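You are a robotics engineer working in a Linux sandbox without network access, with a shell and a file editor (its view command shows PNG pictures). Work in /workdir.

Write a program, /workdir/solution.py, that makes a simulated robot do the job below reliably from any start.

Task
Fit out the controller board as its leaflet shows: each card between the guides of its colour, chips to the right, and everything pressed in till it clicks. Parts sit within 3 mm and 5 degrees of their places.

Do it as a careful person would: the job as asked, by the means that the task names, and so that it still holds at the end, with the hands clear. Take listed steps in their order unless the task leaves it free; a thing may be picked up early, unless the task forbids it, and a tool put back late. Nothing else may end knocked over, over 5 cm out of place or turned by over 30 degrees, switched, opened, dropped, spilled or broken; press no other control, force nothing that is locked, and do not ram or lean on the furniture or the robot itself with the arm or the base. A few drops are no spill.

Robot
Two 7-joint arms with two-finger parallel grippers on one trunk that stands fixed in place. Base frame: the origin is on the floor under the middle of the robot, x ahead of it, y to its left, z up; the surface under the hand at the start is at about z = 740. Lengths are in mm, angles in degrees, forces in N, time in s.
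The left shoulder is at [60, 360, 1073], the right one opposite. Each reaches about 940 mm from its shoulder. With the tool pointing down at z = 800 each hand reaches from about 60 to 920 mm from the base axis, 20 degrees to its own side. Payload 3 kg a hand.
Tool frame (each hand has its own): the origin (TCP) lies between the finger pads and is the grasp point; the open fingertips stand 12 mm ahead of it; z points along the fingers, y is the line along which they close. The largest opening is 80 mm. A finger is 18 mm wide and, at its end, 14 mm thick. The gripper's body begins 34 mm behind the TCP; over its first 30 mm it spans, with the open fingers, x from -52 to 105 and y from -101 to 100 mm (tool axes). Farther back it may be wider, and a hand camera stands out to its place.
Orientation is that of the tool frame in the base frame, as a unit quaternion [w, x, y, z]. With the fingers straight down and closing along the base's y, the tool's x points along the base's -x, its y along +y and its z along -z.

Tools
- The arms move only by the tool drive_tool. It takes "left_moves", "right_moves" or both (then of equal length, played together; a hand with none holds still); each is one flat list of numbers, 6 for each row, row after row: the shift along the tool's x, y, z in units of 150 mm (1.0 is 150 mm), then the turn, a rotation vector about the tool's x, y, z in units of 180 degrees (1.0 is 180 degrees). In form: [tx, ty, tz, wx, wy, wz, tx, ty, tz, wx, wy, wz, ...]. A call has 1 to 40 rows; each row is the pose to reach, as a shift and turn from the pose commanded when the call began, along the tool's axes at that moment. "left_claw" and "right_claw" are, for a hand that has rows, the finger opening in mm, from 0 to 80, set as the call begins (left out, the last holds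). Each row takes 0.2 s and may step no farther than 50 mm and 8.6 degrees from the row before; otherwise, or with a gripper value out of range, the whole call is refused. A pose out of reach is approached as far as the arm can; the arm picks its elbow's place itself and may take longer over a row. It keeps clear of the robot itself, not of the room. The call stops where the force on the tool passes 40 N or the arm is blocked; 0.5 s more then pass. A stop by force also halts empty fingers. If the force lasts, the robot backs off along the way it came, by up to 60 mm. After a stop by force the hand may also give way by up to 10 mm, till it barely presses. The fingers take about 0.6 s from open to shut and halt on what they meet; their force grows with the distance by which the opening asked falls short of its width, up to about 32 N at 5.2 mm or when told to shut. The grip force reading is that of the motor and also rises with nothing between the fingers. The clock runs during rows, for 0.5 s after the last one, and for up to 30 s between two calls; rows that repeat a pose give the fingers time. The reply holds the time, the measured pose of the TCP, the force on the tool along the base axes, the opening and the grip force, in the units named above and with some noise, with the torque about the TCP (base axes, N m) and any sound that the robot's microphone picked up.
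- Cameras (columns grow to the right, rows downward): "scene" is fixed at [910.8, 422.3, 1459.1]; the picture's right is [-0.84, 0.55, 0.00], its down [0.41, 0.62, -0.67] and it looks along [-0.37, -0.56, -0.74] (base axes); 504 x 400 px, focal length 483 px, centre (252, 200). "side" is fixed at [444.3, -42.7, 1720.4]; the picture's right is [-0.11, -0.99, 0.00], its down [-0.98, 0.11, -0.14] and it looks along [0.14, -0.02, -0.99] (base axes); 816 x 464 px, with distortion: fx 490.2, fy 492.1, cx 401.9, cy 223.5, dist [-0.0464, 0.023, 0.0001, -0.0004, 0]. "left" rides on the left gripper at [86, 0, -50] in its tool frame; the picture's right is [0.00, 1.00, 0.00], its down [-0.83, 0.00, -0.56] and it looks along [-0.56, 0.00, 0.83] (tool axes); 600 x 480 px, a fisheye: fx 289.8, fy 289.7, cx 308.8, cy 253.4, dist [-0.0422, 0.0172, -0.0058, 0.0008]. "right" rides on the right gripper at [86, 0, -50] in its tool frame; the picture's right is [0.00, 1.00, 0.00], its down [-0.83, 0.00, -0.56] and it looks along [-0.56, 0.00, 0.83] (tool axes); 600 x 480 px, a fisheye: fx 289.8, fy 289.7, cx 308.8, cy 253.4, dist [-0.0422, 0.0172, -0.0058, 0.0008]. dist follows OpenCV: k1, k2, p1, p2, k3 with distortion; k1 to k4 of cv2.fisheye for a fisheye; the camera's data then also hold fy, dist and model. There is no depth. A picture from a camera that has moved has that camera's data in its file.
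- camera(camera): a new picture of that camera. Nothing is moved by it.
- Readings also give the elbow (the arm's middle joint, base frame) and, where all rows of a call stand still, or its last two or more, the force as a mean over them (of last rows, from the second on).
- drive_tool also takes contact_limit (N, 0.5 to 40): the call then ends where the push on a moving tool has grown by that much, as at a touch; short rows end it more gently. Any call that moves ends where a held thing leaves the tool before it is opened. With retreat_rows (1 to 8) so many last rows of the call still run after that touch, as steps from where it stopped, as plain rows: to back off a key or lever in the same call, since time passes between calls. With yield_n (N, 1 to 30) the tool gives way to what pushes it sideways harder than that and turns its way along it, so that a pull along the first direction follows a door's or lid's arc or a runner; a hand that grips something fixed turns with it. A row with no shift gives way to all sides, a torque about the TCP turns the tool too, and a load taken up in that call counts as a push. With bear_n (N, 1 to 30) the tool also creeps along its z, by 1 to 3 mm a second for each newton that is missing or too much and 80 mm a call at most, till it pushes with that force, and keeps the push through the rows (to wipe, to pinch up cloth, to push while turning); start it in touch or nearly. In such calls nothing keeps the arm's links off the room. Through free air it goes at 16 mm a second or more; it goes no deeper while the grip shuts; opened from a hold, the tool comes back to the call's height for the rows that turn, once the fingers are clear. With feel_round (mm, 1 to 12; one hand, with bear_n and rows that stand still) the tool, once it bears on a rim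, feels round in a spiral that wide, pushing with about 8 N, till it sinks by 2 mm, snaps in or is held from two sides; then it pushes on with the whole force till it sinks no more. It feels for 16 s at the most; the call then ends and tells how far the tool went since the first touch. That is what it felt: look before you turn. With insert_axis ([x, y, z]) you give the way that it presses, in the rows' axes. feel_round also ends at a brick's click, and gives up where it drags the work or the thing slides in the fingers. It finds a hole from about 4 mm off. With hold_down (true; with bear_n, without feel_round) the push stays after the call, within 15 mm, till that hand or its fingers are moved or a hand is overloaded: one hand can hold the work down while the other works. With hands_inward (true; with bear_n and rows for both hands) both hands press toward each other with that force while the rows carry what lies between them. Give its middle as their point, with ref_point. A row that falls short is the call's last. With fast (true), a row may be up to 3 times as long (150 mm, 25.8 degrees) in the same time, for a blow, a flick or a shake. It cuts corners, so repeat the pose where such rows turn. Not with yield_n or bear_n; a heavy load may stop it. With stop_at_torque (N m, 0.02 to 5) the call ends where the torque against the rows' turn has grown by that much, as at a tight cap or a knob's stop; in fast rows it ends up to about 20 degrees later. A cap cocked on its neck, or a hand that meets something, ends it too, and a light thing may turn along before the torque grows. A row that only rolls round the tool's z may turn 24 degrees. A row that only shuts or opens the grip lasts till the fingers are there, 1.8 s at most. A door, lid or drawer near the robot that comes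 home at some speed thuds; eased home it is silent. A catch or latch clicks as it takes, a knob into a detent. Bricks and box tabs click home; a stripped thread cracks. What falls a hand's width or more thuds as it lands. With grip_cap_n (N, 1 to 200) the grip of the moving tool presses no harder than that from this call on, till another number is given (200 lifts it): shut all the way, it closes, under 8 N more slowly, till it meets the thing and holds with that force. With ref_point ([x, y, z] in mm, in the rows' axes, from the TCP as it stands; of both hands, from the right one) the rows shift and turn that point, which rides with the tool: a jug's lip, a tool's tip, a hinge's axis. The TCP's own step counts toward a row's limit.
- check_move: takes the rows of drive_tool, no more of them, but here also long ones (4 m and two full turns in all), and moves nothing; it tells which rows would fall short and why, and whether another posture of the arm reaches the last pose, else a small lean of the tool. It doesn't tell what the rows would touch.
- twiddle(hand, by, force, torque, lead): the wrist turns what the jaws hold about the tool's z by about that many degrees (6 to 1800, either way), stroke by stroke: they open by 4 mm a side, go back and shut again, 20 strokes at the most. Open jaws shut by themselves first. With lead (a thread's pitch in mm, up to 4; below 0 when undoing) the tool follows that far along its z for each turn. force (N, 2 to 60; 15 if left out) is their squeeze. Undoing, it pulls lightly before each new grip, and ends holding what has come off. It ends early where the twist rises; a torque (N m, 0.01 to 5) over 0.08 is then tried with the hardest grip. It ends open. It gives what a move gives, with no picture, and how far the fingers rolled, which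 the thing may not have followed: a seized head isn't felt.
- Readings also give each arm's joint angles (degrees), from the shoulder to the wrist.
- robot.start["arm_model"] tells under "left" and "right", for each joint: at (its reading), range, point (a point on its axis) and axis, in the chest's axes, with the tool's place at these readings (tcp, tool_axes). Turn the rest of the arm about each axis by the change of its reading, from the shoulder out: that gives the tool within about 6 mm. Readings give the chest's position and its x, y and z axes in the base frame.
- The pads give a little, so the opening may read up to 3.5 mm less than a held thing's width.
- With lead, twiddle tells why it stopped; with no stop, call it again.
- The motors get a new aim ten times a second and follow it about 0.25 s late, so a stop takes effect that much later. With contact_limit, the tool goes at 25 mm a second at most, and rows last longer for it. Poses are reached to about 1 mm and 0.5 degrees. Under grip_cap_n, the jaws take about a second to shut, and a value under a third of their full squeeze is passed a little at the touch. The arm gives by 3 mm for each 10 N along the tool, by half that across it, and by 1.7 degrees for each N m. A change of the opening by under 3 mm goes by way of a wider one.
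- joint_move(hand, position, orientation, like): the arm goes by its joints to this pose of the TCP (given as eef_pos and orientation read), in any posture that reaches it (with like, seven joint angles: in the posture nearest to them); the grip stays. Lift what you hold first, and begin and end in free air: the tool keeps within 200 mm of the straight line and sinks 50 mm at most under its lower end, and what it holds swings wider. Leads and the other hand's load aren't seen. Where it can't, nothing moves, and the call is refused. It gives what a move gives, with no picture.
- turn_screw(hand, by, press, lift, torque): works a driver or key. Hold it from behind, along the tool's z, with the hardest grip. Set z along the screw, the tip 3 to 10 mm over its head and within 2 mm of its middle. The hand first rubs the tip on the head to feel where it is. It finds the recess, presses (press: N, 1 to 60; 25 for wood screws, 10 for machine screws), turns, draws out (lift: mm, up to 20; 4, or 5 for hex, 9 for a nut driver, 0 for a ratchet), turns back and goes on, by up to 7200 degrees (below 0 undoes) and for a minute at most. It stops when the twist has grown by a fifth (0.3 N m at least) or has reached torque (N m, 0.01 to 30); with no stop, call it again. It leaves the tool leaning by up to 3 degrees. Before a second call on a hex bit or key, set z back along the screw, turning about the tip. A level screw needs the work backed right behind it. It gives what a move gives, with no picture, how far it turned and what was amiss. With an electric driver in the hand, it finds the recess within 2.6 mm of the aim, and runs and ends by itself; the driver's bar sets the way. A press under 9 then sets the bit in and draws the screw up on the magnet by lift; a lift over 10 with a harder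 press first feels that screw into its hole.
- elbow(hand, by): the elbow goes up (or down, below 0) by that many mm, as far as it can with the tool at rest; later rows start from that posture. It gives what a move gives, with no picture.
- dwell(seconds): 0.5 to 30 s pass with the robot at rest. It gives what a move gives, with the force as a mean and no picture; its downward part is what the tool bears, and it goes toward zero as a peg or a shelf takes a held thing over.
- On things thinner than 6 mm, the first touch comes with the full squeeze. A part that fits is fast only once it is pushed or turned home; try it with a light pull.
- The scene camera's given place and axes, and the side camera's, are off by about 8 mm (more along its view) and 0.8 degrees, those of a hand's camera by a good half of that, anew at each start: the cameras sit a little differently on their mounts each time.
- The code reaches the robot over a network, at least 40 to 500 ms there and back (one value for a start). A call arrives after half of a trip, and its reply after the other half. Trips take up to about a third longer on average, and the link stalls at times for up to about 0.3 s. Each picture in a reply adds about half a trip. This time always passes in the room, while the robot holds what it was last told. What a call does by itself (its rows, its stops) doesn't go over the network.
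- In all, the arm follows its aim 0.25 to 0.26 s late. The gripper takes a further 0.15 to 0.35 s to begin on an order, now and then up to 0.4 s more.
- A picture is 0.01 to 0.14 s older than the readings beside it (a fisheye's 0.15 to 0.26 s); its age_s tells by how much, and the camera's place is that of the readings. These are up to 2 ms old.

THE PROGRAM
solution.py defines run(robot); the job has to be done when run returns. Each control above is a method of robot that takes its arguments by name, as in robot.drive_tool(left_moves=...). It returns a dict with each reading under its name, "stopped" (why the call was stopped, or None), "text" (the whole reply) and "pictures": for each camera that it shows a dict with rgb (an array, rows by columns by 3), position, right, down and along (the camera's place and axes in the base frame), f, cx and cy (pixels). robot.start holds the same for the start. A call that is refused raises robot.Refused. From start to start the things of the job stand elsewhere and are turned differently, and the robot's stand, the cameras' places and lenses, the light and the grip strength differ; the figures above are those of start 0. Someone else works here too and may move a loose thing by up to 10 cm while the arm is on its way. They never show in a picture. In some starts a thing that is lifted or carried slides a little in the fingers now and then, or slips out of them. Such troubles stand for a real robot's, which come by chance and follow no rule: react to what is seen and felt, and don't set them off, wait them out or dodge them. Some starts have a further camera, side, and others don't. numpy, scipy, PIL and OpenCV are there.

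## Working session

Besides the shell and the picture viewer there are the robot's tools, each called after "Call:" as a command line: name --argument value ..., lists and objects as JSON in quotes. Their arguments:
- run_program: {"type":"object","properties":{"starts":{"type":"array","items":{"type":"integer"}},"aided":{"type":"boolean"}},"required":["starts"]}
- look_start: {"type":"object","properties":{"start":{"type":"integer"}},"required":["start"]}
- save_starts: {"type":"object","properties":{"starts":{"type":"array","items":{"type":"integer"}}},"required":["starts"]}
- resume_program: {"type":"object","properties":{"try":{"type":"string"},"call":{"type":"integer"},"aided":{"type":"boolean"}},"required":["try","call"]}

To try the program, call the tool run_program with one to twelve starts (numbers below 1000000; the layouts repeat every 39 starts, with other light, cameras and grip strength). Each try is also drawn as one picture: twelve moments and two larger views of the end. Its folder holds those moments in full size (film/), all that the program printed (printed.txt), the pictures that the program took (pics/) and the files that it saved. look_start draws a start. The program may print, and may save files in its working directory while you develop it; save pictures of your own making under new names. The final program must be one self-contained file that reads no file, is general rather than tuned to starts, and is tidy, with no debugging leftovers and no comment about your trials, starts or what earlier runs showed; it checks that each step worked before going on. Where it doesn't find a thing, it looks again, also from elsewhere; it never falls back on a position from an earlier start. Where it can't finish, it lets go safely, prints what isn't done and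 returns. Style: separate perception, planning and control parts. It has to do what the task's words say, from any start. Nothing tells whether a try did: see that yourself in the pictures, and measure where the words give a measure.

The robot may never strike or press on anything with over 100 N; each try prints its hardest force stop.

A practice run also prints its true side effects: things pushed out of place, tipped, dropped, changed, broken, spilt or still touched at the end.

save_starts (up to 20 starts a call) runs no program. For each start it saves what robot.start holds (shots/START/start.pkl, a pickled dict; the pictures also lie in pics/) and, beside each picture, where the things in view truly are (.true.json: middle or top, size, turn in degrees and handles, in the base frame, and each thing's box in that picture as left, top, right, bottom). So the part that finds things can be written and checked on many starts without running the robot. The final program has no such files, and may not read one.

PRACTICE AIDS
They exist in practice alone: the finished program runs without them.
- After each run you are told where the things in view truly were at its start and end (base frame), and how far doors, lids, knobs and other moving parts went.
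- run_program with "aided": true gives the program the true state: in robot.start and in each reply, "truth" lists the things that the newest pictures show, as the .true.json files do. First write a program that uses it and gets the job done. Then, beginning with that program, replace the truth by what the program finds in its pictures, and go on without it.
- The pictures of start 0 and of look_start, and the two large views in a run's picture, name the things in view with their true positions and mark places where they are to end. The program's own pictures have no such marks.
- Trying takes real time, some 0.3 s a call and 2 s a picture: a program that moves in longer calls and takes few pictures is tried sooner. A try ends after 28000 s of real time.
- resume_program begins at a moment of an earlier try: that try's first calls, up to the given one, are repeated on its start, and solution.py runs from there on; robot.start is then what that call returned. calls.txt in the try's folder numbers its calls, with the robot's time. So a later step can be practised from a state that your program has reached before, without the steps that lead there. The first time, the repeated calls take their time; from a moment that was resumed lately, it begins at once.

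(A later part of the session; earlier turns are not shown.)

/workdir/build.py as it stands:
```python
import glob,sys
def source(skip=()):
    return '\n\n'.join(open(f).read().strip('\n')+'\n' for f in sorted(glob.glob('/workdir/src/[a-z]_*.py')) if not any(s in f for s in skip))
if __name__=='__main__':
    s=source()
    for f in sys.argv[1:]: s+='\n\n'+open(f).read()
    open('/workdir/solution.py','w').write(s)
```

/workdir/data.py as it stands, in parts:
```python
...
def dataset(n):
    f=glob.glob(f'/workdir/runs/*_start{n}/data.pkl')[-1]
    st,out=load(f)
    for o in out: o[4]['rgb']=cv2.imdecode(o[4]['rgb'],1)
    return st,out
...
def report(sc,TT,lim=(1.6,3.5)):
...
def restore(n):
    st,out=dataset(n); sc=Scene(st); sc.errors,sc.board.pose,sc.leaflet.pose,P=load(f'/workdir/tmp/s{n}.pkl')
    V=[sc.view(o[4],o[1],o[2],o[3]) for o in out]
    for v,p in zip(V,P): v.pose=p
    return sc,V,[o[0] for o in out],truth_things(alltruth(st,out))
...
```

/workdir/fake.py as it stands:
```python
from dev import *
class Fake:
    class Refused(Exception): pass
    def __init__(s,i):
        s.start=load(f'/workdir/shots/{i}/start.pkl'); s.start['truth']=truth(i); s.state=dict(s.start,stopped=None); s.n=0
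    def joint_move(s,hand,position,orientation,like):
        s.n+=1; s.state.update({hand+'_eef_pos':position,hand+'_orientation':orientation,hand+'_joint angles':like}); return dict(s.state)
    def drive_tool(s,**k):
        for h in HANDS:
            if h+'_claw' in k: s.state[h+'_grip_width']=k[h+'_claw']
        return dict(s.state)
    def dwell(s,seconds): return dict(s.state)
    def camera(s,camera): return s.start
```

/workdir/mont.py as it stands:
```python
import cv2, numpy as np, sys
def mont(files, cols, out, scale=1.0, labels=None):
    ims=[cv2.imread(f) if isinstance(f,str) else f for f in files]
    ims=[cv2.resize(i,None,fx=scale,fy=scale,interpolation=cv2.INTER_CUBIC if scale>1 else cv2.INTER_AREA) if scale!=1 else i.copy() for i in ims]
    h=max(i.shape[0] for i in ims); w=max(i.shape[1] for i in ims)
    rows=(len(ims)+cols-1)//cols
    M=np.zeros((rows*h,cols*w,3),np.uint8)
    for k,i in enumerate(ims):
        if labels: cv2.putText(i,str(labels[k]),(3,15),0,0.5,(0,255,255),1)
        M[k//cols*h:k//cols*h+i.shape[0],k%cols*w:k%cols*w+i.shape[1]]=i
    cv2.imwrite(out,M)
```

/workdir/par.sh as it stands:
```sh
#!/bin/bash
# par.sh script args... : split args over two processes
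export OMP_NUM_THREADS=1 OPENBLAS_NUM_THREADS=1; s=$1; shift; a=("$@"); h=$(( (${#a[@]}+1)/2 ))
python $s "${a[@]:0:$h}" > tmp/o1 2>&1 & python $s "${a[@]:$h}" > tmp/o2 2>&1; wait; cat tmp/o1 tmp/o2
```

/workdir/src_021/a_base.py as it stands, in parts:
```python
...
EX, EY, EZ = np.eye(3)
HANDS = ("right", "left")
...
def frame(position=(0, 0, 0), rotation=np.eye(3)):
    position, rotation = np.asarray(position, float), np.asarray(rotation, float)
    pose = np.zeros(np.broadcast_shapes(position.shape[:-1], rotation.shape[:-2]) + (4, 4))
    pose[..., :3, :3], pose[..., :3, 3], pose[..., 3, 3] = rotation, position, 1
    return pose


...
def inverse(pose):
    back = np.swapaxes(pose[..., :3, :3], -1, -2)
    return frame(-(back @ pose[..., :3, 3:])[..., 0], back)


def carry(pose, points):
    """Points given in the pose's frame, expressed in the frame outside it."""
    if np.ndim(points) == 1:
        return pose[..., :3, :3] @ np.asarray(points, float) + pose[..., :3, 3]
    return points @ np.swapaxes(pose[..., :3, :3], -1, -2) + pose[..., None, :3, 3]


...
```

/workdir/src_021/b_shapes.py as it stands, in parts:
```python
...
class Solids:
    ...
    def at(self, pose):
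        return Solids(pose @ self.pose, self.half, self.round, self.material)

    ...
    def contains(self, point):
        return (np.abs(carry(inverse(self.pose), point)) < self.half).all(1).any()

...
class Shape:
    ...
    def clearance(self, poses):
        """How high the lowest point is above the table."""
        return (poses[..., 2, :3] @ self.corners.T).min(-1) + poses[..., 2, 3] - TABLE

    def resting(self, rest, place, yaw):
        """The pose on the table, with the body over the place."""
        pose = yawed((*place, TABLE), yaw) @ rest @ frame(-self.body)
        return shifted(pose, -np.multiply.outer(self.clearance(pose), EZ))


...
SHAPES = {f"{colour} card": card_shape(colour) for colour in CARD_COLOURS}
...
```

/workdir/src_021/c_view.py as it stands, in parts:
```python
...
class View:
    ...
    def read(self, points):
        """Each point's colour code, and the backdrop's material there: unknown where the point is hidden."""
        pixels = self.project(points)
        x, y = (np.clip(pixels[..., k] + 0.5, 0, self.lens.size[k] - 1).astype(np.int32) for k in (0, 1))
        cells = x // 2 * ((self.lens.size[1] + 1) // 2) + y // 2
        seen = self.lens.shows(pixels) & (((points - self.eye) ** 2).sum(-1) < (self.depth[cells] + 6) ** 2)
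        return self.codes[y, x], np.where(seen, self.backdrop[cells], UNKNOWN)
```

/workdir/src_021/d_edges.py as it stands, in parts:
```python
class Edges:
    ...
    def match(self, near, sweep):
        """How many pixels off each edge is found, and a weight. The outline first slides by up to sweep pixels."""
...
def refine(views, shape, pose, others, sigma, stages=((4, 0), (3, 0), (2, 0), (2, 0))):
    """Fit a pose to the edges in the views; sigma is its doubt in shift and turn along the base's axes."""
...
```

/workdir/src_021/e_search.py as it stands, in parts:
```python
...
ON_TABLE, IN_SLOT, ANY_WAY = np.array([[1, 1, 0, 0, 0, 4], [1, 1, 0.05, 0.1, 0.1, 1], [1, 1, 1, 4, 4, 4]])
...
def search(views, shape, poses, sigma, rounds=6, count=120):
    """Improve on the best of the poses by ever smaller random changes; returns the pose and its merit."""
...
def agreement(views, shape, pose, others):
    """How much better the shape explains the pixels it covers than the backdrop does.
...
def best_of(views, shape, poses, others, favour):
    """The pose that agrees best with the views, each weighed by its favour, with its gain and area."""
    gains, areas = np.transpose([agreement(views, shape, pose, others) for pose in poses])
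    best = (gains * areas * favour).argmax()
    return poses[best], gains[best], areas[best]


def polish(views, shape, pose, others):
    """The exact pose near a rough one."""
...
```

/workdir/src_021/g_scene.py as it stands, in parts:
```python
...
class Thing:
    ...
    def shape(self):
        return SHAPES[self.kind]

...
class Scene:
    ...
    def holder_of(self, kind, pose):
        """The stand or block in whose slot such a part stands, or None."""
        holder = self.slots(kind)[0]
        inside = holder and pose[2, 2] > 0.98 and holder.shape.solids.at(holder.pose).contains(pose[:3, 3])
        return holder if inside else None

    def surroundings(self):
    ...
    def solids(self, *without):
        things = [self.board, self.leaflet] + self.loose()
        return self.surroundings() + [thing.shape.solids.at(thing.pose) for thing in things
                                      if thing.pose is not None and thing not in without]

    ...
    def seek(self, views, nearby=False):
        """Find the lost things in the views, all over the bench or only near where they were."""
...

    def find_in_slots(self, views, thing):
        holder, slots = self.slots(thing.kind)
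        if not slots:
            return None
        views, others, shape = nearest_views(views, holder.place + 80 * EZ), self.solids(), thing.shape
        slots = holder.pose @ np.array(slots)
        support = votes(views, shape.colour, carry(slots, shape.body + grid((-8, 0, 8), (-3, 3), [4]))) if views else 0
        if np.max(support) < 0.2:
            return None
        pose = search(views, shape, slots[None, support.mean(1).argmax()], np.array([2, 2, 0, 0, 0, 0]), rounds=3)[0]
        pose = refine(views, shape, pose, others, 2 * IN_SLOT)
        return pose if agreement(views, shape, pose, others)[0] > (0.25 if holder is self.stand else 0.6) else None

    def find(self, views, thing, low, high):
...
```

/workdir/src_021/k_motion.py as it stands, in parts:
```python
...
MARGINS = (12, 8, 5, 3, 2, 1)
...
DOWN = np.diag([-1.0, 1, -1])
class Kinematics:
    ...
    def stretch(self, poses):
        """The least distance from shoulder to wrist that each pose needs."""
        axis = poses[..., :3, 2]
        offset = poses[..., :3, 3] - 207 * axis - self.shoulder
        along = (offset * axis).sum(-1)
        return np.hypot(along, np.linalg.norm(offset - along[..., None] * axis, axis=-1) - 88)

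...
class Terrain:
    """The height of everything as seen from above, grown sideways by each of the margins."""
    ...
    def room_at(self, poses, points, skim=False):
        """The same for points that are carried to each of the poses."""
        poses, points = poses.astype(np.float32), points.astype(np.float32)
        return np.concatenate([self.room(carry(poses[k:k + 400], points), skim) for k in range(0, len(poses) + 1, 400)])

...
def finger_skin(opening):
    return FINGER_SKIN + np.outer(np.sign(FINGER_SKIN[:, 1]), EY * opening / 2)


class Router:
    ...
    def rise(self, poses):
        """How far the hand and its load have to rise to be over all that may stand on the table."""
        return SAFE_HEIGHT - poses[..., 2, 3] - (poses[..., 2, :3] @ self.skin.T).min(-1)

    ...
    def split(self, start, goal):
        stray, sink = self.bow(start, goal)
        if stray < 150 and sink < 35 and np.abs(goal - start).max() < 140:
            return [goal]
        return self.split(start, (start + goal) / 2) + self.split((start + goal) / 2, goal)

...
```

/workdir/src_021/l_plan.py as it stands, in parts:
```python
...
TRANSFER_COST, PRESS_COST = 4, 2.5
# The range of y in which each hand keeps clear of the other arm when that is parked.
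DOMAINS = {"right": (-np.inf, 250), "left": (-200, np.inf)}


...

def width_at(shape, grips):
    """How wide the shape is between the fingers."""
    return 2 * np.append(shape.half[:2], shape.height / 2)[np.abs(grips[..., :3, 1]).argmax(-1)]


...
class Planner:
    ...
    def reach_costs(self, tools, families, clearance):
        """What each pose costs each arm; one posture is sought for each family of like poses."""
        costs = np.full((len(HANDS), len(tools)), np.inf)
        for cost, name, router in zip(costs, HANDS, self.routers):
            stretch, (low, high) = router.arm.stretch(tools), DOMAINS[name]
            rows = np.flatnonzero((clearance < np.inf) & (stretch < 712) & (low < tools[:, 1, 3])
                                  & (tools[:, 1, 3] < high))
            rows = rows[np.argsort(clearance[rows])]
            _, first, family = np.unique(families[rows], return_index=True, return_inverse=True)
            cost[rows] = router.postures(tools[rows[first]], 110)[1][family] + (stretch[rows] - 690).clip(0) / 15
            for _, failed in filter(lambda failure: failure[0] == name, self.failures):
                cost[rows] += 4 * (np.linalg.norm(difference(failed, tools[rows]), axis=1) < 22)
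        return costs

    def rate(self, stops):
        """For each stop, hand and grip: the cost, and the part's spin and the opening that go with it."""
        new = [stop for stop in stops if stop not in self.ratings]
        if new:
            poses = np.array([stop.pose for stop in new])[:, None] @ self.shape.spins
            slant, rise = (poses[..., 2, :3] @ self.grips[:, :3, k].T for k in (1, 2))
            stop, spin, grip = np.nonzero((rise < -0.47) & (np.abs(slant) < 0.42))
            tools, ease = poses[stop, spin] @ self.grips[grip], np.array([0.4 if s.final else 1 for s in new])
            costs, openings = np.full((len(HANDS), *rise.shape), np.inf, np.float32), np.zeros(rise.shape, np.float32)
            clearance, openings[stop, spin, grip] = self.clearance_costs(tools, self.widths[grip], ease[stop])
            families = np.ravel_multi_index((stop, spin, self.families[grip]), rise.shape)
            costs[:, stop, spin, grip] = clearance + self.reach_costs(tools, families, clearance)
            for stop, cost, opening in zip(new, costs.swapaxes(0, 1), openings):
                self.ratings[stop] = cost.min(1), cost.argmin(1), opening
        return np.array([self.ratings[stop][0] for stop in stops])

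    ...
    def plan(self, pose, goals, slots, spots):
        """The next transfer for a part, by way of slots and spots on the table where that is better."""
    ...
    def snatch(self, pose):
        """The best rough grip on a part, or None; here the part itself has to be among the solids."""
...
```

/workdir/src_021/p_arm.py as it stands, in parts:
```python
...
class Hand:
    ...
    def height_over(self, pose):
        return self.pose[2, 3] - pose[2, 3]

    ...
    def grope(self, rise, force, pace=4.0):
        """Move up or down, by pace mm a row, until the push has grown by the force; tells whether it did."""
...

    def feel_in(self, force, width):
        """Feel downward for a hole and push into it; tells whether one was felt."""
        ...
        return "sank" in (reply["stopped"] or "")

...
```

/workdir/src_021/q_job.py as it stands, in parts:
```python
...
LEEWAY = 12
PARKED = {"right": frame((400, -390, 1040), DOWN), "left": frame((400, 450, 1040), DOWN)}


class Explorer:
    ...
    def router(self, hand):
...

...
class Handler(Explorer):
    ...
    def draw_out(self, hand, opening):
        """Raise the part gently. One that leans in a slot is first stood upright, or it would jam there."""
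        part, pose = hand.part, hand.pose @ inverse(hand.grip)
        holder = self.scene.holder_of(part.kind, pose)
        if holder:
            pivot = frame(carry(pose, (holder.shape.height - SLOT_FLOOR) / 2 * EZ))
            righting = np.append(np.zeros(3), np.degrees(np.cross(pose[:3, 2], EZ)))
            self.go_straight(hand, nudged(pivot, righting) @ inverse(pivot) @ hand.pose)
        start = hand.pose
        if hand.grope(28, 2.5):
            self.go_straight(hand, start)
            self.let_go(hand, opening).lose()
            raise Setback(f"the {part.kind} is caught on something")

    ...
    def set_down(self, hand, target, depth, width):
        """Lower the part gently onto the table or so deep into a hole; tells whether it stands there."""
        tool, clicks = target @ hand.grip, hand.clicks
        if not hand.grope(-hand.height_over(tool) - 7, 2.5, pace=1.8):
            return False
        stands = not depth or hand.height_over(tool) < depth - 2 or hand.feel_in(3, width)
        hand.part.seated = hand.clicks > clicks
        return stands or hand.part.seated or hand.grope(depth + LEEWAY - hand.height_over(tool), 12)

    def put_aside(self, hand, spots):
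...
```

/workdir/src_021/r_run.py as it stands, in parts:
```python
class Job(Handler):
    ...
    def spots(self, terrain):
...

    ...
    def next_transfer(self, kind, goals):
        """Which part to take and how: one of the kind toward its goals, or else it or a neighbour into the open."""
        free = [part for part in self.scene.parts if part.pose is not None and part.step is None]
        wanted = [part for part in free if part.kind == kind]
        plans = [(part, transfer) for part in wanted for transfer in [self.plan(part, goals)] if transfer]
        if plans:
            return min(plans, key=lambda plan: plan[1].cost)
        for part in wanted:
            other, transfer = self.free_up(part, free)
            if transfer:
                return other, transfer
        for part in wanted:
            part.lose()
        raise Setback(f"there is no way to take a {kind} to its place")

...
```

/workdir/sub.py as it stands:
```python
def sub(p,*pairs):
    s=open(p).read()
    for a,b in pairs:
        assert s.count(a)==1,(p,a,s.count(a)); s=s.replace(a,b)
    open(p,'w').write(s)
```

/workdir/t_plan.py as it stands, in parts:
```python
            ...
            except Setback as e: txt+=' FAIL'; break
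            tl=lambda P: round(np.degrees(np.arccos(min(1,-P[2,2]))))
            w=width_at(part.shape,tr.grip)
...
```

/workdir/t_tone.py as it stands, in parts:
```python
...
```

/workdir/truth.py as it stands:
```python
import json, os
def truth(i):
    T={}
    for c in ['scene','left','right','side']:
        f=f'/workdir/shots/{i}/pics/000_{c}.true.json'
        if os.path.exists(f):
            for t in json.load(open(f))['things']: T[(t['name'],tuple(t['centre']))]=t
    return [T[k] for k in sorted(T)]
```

```bash
cd /workdir; cat > tmp/e1.py <<'E'
import sys; sys.path.insert(0,'/workdir')
from sub import sub
sub('src/l_plan.py',
('''# The range of y in which each hand keeps clear of the other arm when that is parked.
DOMAINS = {"right": (-np.inf, 250), "left": (-200, np.inf)}
''','''PARKED = {"right": frame((400, -390, 1040), DOWN), "left": frame((400, 450, 1040), DOWN)}
'''),
('''def width_at(shape, grips):''','''def clear_of_other_arm(name, tools):
    """Whether a hand at each of the poses keeps clear of the other arm when that is parked."""
    other = PARKED[HANDS[1 - HANDS.index(name)]]
    x, y = (tools[:, :2, 3] - other[:2, 3]).T
    return (y * np.sign(other[1, 3]) < -195) & (np.hypot(x, y) > 260)


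def width_at(shape, grips):'''),
('''            stretch, (low, high) = router.arm.stretch(tools), DOMAINS[name]
            rows = np.flatnonzero((clearance < np.inf) & (stretch < 712) & (low < tools[:, 1, 3])
                                  & (tools[:, 1, 3] < high))
''','''            stretch = router.arm.stretch(tools)
            rows = np.flatnonzero((clearance < np.inf) & (stretch < 712) & clear_of_other_arm(name, tools))
'''),
('''            families = np.ravel_multi_index((stop, spin, self.families[grip]), rise.shape)
''','''            for width in np.unique(self.widths):
                rows = np.flatnonzero((self.widths[grip] == width) & (clearance < np.inf))
                clearance[rows[self.terrain.room_at(tools[rows], finger_skin(width), True) == len(MARGINS)]] = np.inf
            families = np.ravel_multi_index((stop, spin, self.families[grip]), rise.shape)
'''))
sub('src/q_job.py',
('''PARKED = {"right": frame((400, -390, 1040), DOWN), "left": frame((400, 450, 1040), DOWN)}
''',''),
('''np.degrees(np.cross(pose[:3, 2], EZ)))''','''np.degrees(np.cross(pose[:3, 1], pose[:3, 1] * [1, 1, 0])))'''),
('''        stands = not depth or hand.height_over(tool) < depth - 2 or hand.feel_in(3, width)
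        hand.part.seated = hand.clicks > clicks
        return stands or hand.part.seated or hand.grope(depth + LEEWAY - hand.height_over(tool), 12)
''','''        sank = depth and hand.height_over(tool) > depth - 2 and hand.feel_in(3, width)
        hand.part.seated = hand.clicks > clicks
        stands = not depth or sank or hand.part.seated or hand.height_over(tool) <= depth - 2
        return stands or hand.grope(depth + LEEWAY - hand.height_over(tool), 12)
'''))
sub('src/g_scene.py',
('''        inside = holder and pose[2, 2] > 0.98 and holder.shape.solids.at(holder.pose).contains(pose[:3, 3])
        return holder if inside else None
''','''        upright = holder and pose[2, 2] > 0.9 and abs(pose[2, 1]) < 0.2
        return holder if upright and holder.shape.solids.at(holder.pose).contains(pose[:3, 3]) else None

    def on_board(self, part):
        return (np.abs(carry(inverse(self.board.pose), part.place)) < self.board.shape.half)[:2].all()
'''),
('''    def find_in_slots(self, views, thing):
''','''    def find_in_slots(self, views, thing):
        """The pose of a part that stands in a slot, straight or askew, or None."""
'''),
('''        pose = refine(views, shape, pose, others, 2 * IN_SLOT)
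        return pose if agreement(views, shape, pose, others)[0] > (0.25 if holder is self.stand else 0.6) else None
''','''        askew = search(views, shape, pose[None], np.array([4, 4, 4, 8, 8, 3]))[0]
        poses = [refine(views, shape, pose, others, 2 * IN_SLOT), polish(views, shape, askew, others)]
        pose, gain, _ = best_of(views, shape, poses, others, (1.4, 1))
        return pose if gain > (0.25 if holder is self.stand else 0.6) else None
'''))
sub('src/r_run.py',
('''        """Which part to take and how: one of the kind toward its goals, or else it or a neighbour into the open."""
        free = [part for part in self.scene.parts if part.pose is not None and part.step is None]
''','''        """Which part to take and how.

        First comes what has fallen on the board, then a part of the kind that can go toward its goals.
        Failing that, such a part or a neighbour of it is brought into the open.
        """
        free = [part for part in self.scene.parts if part.pose is not None and part.step is None]
        for part in filter(self.scene.on_board, free):
            transfer = self.plan(part, goals if part.kind == kind else None) or self.snatch(part)
            if transfer:
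                return part, transfer
'''))
E
python tmp/e1.py; python - <<'E'
import re
s=open('/workdir/t_plan.py').read()
s=s.replace("            tl=lambda","            if not tr.stop:\n                txt+=' ROUGH'; part.pose=part.shape.resting(part.shape.rests[0],J.spots(Terrain(sc.solids()))[0],0); continue\n            tl=lambda")
open('/workdir/t_plan.py','w').write(s)
E
cat t_scene.py; cat dev.py data.py | head -60
```

```text
from data import *
for n in map(int,sys.argv[1:]):
    sc,V,tags,TT=restore(n); S=[v for v,t in zip(V,tags) if t=='survey']; t=time.time()
    sc.seek(S)
    print(n,round(time.time()-t,1),report(sc,TT),flush=True)
    pickle.dump([t.pose for t in sc.loose()],open(f'tmp/p{n}.pkl','wb'))
import pickle,time,json,glob,os,sys
sys.path.insert(0,'/workdir')
for _f in sorted(glob.glob('/workdir/src/[a-z]_*.py')): exec(compile(open(_f).read(),_f,'exec'))
from mont import mont
from truth import truth
np.set_printoptions(suppress=True,precision=2,linewidth=200)
MOUNT=frame([86,0,-50],np.transpose([[0,1,0],[-.8274,0,-.5617],[-.5617,0,.8274]]))
def load(f): return pickle.load(open(f,'rb'))
def hview(pic,hand,n,opening=80):
    v=View(pic,hand,n); return View(pic,hand,n,v.stated@inverse(MOUNT),opening)
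def draw(v,things,scale=2,gain=1.4,occl=()):
    im=cv2.resize(np.clip(v.rgb[...,::-1]*gain,0,255).astype(np.uint8),None,fx=scale,fy=scale,interpolation=cv2.INTER_CUBIC)
    S=[s.solids.at(p) for s,p in things]+list(occl)
    for s,p in things:
        E=s.edges; P=carry(p,E[:,:3]); d=P-v.eye; r=np.linalg.norm(d,axis=1); dist,_=v.cast(S,d/r[:,None])
        a=np.einsum('ni,ni->n',E[:,6:9]@p[:3,:3].T,d)<0; b=np.einsum('ni,ni->n',E[:,9:12]@p[:3,:3].T,d)<0
        ok=(dist>r-1)&np.where(E[:,13]>0,a^b,a|b)
        for u in v.project(P[ok]): cv2.circle(im,tuple(np.clip(((u+.5)*scale-.5)*16,-1e6,1e6).astype(int).tolist()),14,(255,0,255),-1,cv2.LINE_AA,4)
    return im
from dev import *
def dataset(n):
    f=glob.glob(f'/workdir/runs/*_start{n}/data.pkl')[-1]
    st,out=load(f)
    for o in out: o[4]['rgb']=cv2.imdecode(o[4]['rgb'],1)
    return st,out
def alltruth(st,out):
    T={}
    for t in st['truth']+[t for o in out for t in (o[5] or [])]: T.setdefault((t['name'],tuple(np.round(np.array(t['centre'])/4))),t)
    return list(T.values())
KIND={'relay':'relay','blade fuse':'fuse','green loop plug':'green plug','orange loop plug':'orange plug','capacitor':'capacitor','memory cell':'memory cell','card stand':'stand','parts block':'block'}
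KIND.update({f'{c} circuit card':f'{c} card' for c in CARD_COLOURS})
def truth_things(T):
    out=[]
    for t in T:
        k=KIND.get(t['name']); c=np.array(t['centre']); yaw=t['yaw']
        if k is None: continue
        s=SHAPES[k]
        if 'card' in k:
            P=yawed(c,yaw+90)@frame((0,0,0),turn([3 if k!='white card' else 3,0,0]))@frame((0,0 if k=='white card' else 1.6,-42))
        elif k=='fuse':
            P=yawed(c,yaw+90)@frame((0,0,0),turn([t['tilt'],0,0]))@frame((0,0,-15))
        elif k=='relay' and t['tilt']>45: continue
        else: P=yawed([*c[:2],TABLE],yaw+(90 if k in('relay','stand','block') else 0))
        out.append((k,P))
    return out
def true_board(st,out):
    b=[t for t in alltruth(st,out) if t['name']=='parts block'][0]['centre']
    return frame([b[0]+145,round((b[1]+108.5)/10)*10,TABLE])

def pose_err(kind,P,Q):
    s=SHAPES[kind]; d=carry(P,s.body)-carry(Q,s.body)
    if s.turns>2: return d,np.degrees(np.arccos(min(1,P[:3,2]@Q[:3,2])))
    return d,min(np.linalg.norm(difference(P,Q@yawed((0,0,0),a))[3:]) for a in ((0,180) if s.turns==2 else (0,)))
def report(sc,TT,lim=(1.6,3.5)):
    out=[]
    for th in sc.loose():
        if th.pose is None: out.append(f'{th.kind}: LOST'); continue
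        E=[pose_err(k,th.pose,P) for k,P in TT if k==th.kind]
        if not E: continue
        d,a=min(E,key=lambda e:np.linalg.norm(e[0]))
```

```bash
cd /workdir; time ./par.sh t_scene.py $(cat N13) | cut -c1-300
```

```text
432 38.9 fuse: [1.8 0.6 0.5] 0deg; relay: [271.9  78.8 -17. ] 91deg
433 27.1 fuse: [-1.1 -1.2  0.5] 0deg
434 27.2 
436 28.2 
437 32.9 
440 29.1 
441 28.1 
444 27.9 memory cell: [ 0.7 -1.8  0. ] 0deg; capacitor: [ 1.2 -1.1  0. ] 0deg; relay: [ 314.3 -180.1  -17. ] 91deg
450 26.3 
451 27.5 capacitor: [ 1.7 -0.6  0. ] 0deg
455 27.5 
456 37.4 stand: [-0.2 -1.9 -0. ] 0deg; green card: [ 0.3 -1.  -1.5] 2deg
real	3m6.164s
user	5m44.379s
sys	0m1.580s
```

```bash
cd /workdir; ./par.sh t_plan.py $(cat N13) > tmp/plan_after.txt; grep -c FAIL tmp/plan_after.txt; grep -c Trace tmp/plan_after.txt; python - <<'E'
import re
def rd(f):
    L=open(f).read().split('\n'); d={}
    for a,b in zip(L,L[1:]):
        if re.match(r'\d+ \[',a) and '|' in b: d[a.split()[0]]=[re.sub(r' \[\d+s\]','',x).strip() for x in b.split('|')]
    return d
A,B=rd('/workdir/tmp/plan_before.txt'),rd('/workdir/tmp/plan_after.txt')
for k in B:
    if k in A:
        for a,b in zip(A[k],B[k]):
            ca,cb=[float(re.search(r' c([\d.]+)',x).group(1)) if ' c' in x else 0 for x in (a,b)]
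            if abs(ca-cb)>0.5: print(k,a,'\n  ->',b)
    else: print(k,'new',max(B[k],key=len))
E
```

```text
0
0
433 new fuse: r29+14/30>slot60+14 z-4 c19.9 l9+14/35>home35+9 z3 c9.1
434 new fuse: r29+14/14>table15+14 z-17 c26.0 r29+14/30>slot60+14 z-4 c18.7 r9+14/40>home40+14 z3 c8.7
436 new fuse: r30+4/10>table10+14 z-15 c36.2 r29+14/30>slot60+14 z-4 c18.7 l9+14/40>home40+9 z3 c8.6
437 new fuse: r29+14/0>table0+14 z-10 c24.1 r29+14/30>slot60+14 z-4 c18.8 r9+14/50>home50+9 z0 c8.8
440 new fuse: r29+14/0>table0+14 z-10 c24.5 r29+14/30>slot60+14 z-4 c19.0 r9+14/50>home50+9 z-2 c8.8
444 fuse: r29+14/0>table0+14 z-10 c24.0 r29+14/30>slot60+14 z-4 c18.5 l9+14/40>home40+9 z3 c8.5 
  -> fuse: r29+14/0>table0+14 z-10 c24.7 r29+14/30>slot60+14 z-4 c19.1 r9+14/50>home50+9 z-2 c9.2
451 new fuse: r29+14/30>slot60+14 z-2 c23.9 l9+14/50>home50+9 z-2 c8.4
455 new fuse: r29+14/0>table0+14 z-10 c28.0 r29+14/50>slot40+14 z0 c22.0 r9+14/50>home50+9 z-2 c8.5
456 new fuse: r29+14/0>table0+14 z-10 c27.5 r29+14/50>slot40+14 z-2 c21.4 l9+14/50>home50+9 z-2 c8.7
```

```bash
cd /workdir; cat > tmp/e2.py <<'E'
import sys; sys.path.insert(0,'/workdir')
from sub import sub
sub('src/g_scene.py',
('''        askew = search(views, shape, pose[None], np.array([4, 4, 4, 8, 8, 3]))[0]
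        poses = [refine(views, shape, pose, others, 2 * IN_SLOT), polish(views, shape, askew, others)]
        pose, gain, _ = best_of(views, shape, poses, others, (1.4, 1))
''','''        straight = refine(views, shape, pose, others, 2 * IN_SLOT)
        askew = polish(views, shape, search(views, shape, pose[None], np.array([4, 4, 4, 8, 8, 3]))[0], others)
        pose, gain, _ = best_of(views, shape, [straight, askew], others, (1.3, askew[2, 2] < 0.99))
'''))
E
python tmp/e2.py; python t_scene.py 456; python build.py log.py
```

```text
456 40.0 stand: [-0.2 -1.9 -0. ] 0deg; green card: [ 0.3 -1.  -1.5] 2deg
```

```bash
cd /workdir; cat > tmp/t2.py <<'E'
import sys; sys.path.insert(0,'/workdir')
from data import *
import dev
sc,V,tags,TT=restore(456); S=[v for v,t in zip(V,tags) if t=='survey']
old=dev.best_of
def bo(views,shape,poses,others,favour):
    r=old(views,shape,poses,others,favour)
    if shape is SHAPES['green card']: print([(np.round(agreement(views,shape,p,others),2).tolist(),carry(p,shape.body).round(1).tolist(),p[2].round(3)[:3].tolist()) for p in poses],favour)
    return r
dev.best_of=bo
sc.seek(S); print(report(sc,TT)); print([carry(P,SHAPES[k].body) for k,P in TT if k=='green card'])
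E
python tmp/t2.py
```

```text
[([-0.27, 7928.16], [771.1, -225.4, 753.4], [-0.199, 0.313, -0.929])] [1]
[([0.52, 5876.3], [605.1, 51.1, 821.0], [-0.006, 0.046, 0.999]), ([0.53, 5867.61], [605.2, 50.8, 820.1], [-0.011, 0.051, 0.999]), ([0.53, 5861.83], [605.2, 50.8, 820.0], [-0.013, 0.049, 0.999])] [1, 1, 1]
[([-0.01, 4098.62], [764.5, -55.6, 764.7], [-0.005, 0.956, 0.294])] [1]
[([0.54, 5724.15], [605.3, 50.8, 820.1], [-0.025, 0.036, 0.999]), ([0.52, 5850.57], [605.1, 51.1, 821.0], [-0.005, 0.047, 0.999]), ([0.53, 5855.09], [605.2, 50.9, 820.3], [-0.015, 0.049, 0.999])] [1, 1, 1]
[([0.41, 4767.18], [604.4, 53.2, 821.0], [-0.023, 0.011, 1.0])] [1]
[([0.48, 6332.88], [605.1, 50.9, 820.3], [-0.011, 0.04, 0.999]), ([0.33, 7615.14], [587.0, 48.4, 813.3], [0.677, 0.167, 0.717]), ([0.48, 6352.64], [605.2, 50.9, 820.5], [-0.013, 0.04, 0.999])] [1, 1, 1]
[([0.49, 6274.02], [605.3, 50.9, 820.4], [-0.028, 0.034, 0.999]), ([0.48, 6298.94], [605.3, 50.9, 820.3], [-0.027, 0.036, 0.999]), ([0.48, 6351.99], [605.1, 51.0, 820.7], [-0.01, 0.039, 0.999])] [1, 1, 1]
[([0.47, 7261.13], [605.1, 51.1, 820.9], [-0.008, 0.046, 0.999]), ([0.46, 7307.84], [605.0, 51.1, 821.0], [-0.005, 0.046, 0.999])] [1, 1]
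[([0.48, 6346.6], [605.1, 51.0, 820.7], [-0.012, 0.039, 0.999]), ([0.49, 6290.52], [605.3, 50.9, 820.4], [-0.027, 0.034, 0.999]), ([0.48, 6290.58], [605.5, 51.1, 821.0], [-0.031, 0.029, 0.999])] [1, 1, 1]
[([0.48, 6273.69], [605.3, 50.8, 820.1], [-0.025, 0.036, 0.999]), ([0.41, 5591.43], [605.3, 50.8, 820.1], [0.025, -0.036, 0.999])] [1.03, 1]
stand: [-0.2 -1.9 -0. ] 0deg; green card: [ 0.3 -1.  -1.5] 2deg
[array([605.  ,  51.79, 821.54])]
```

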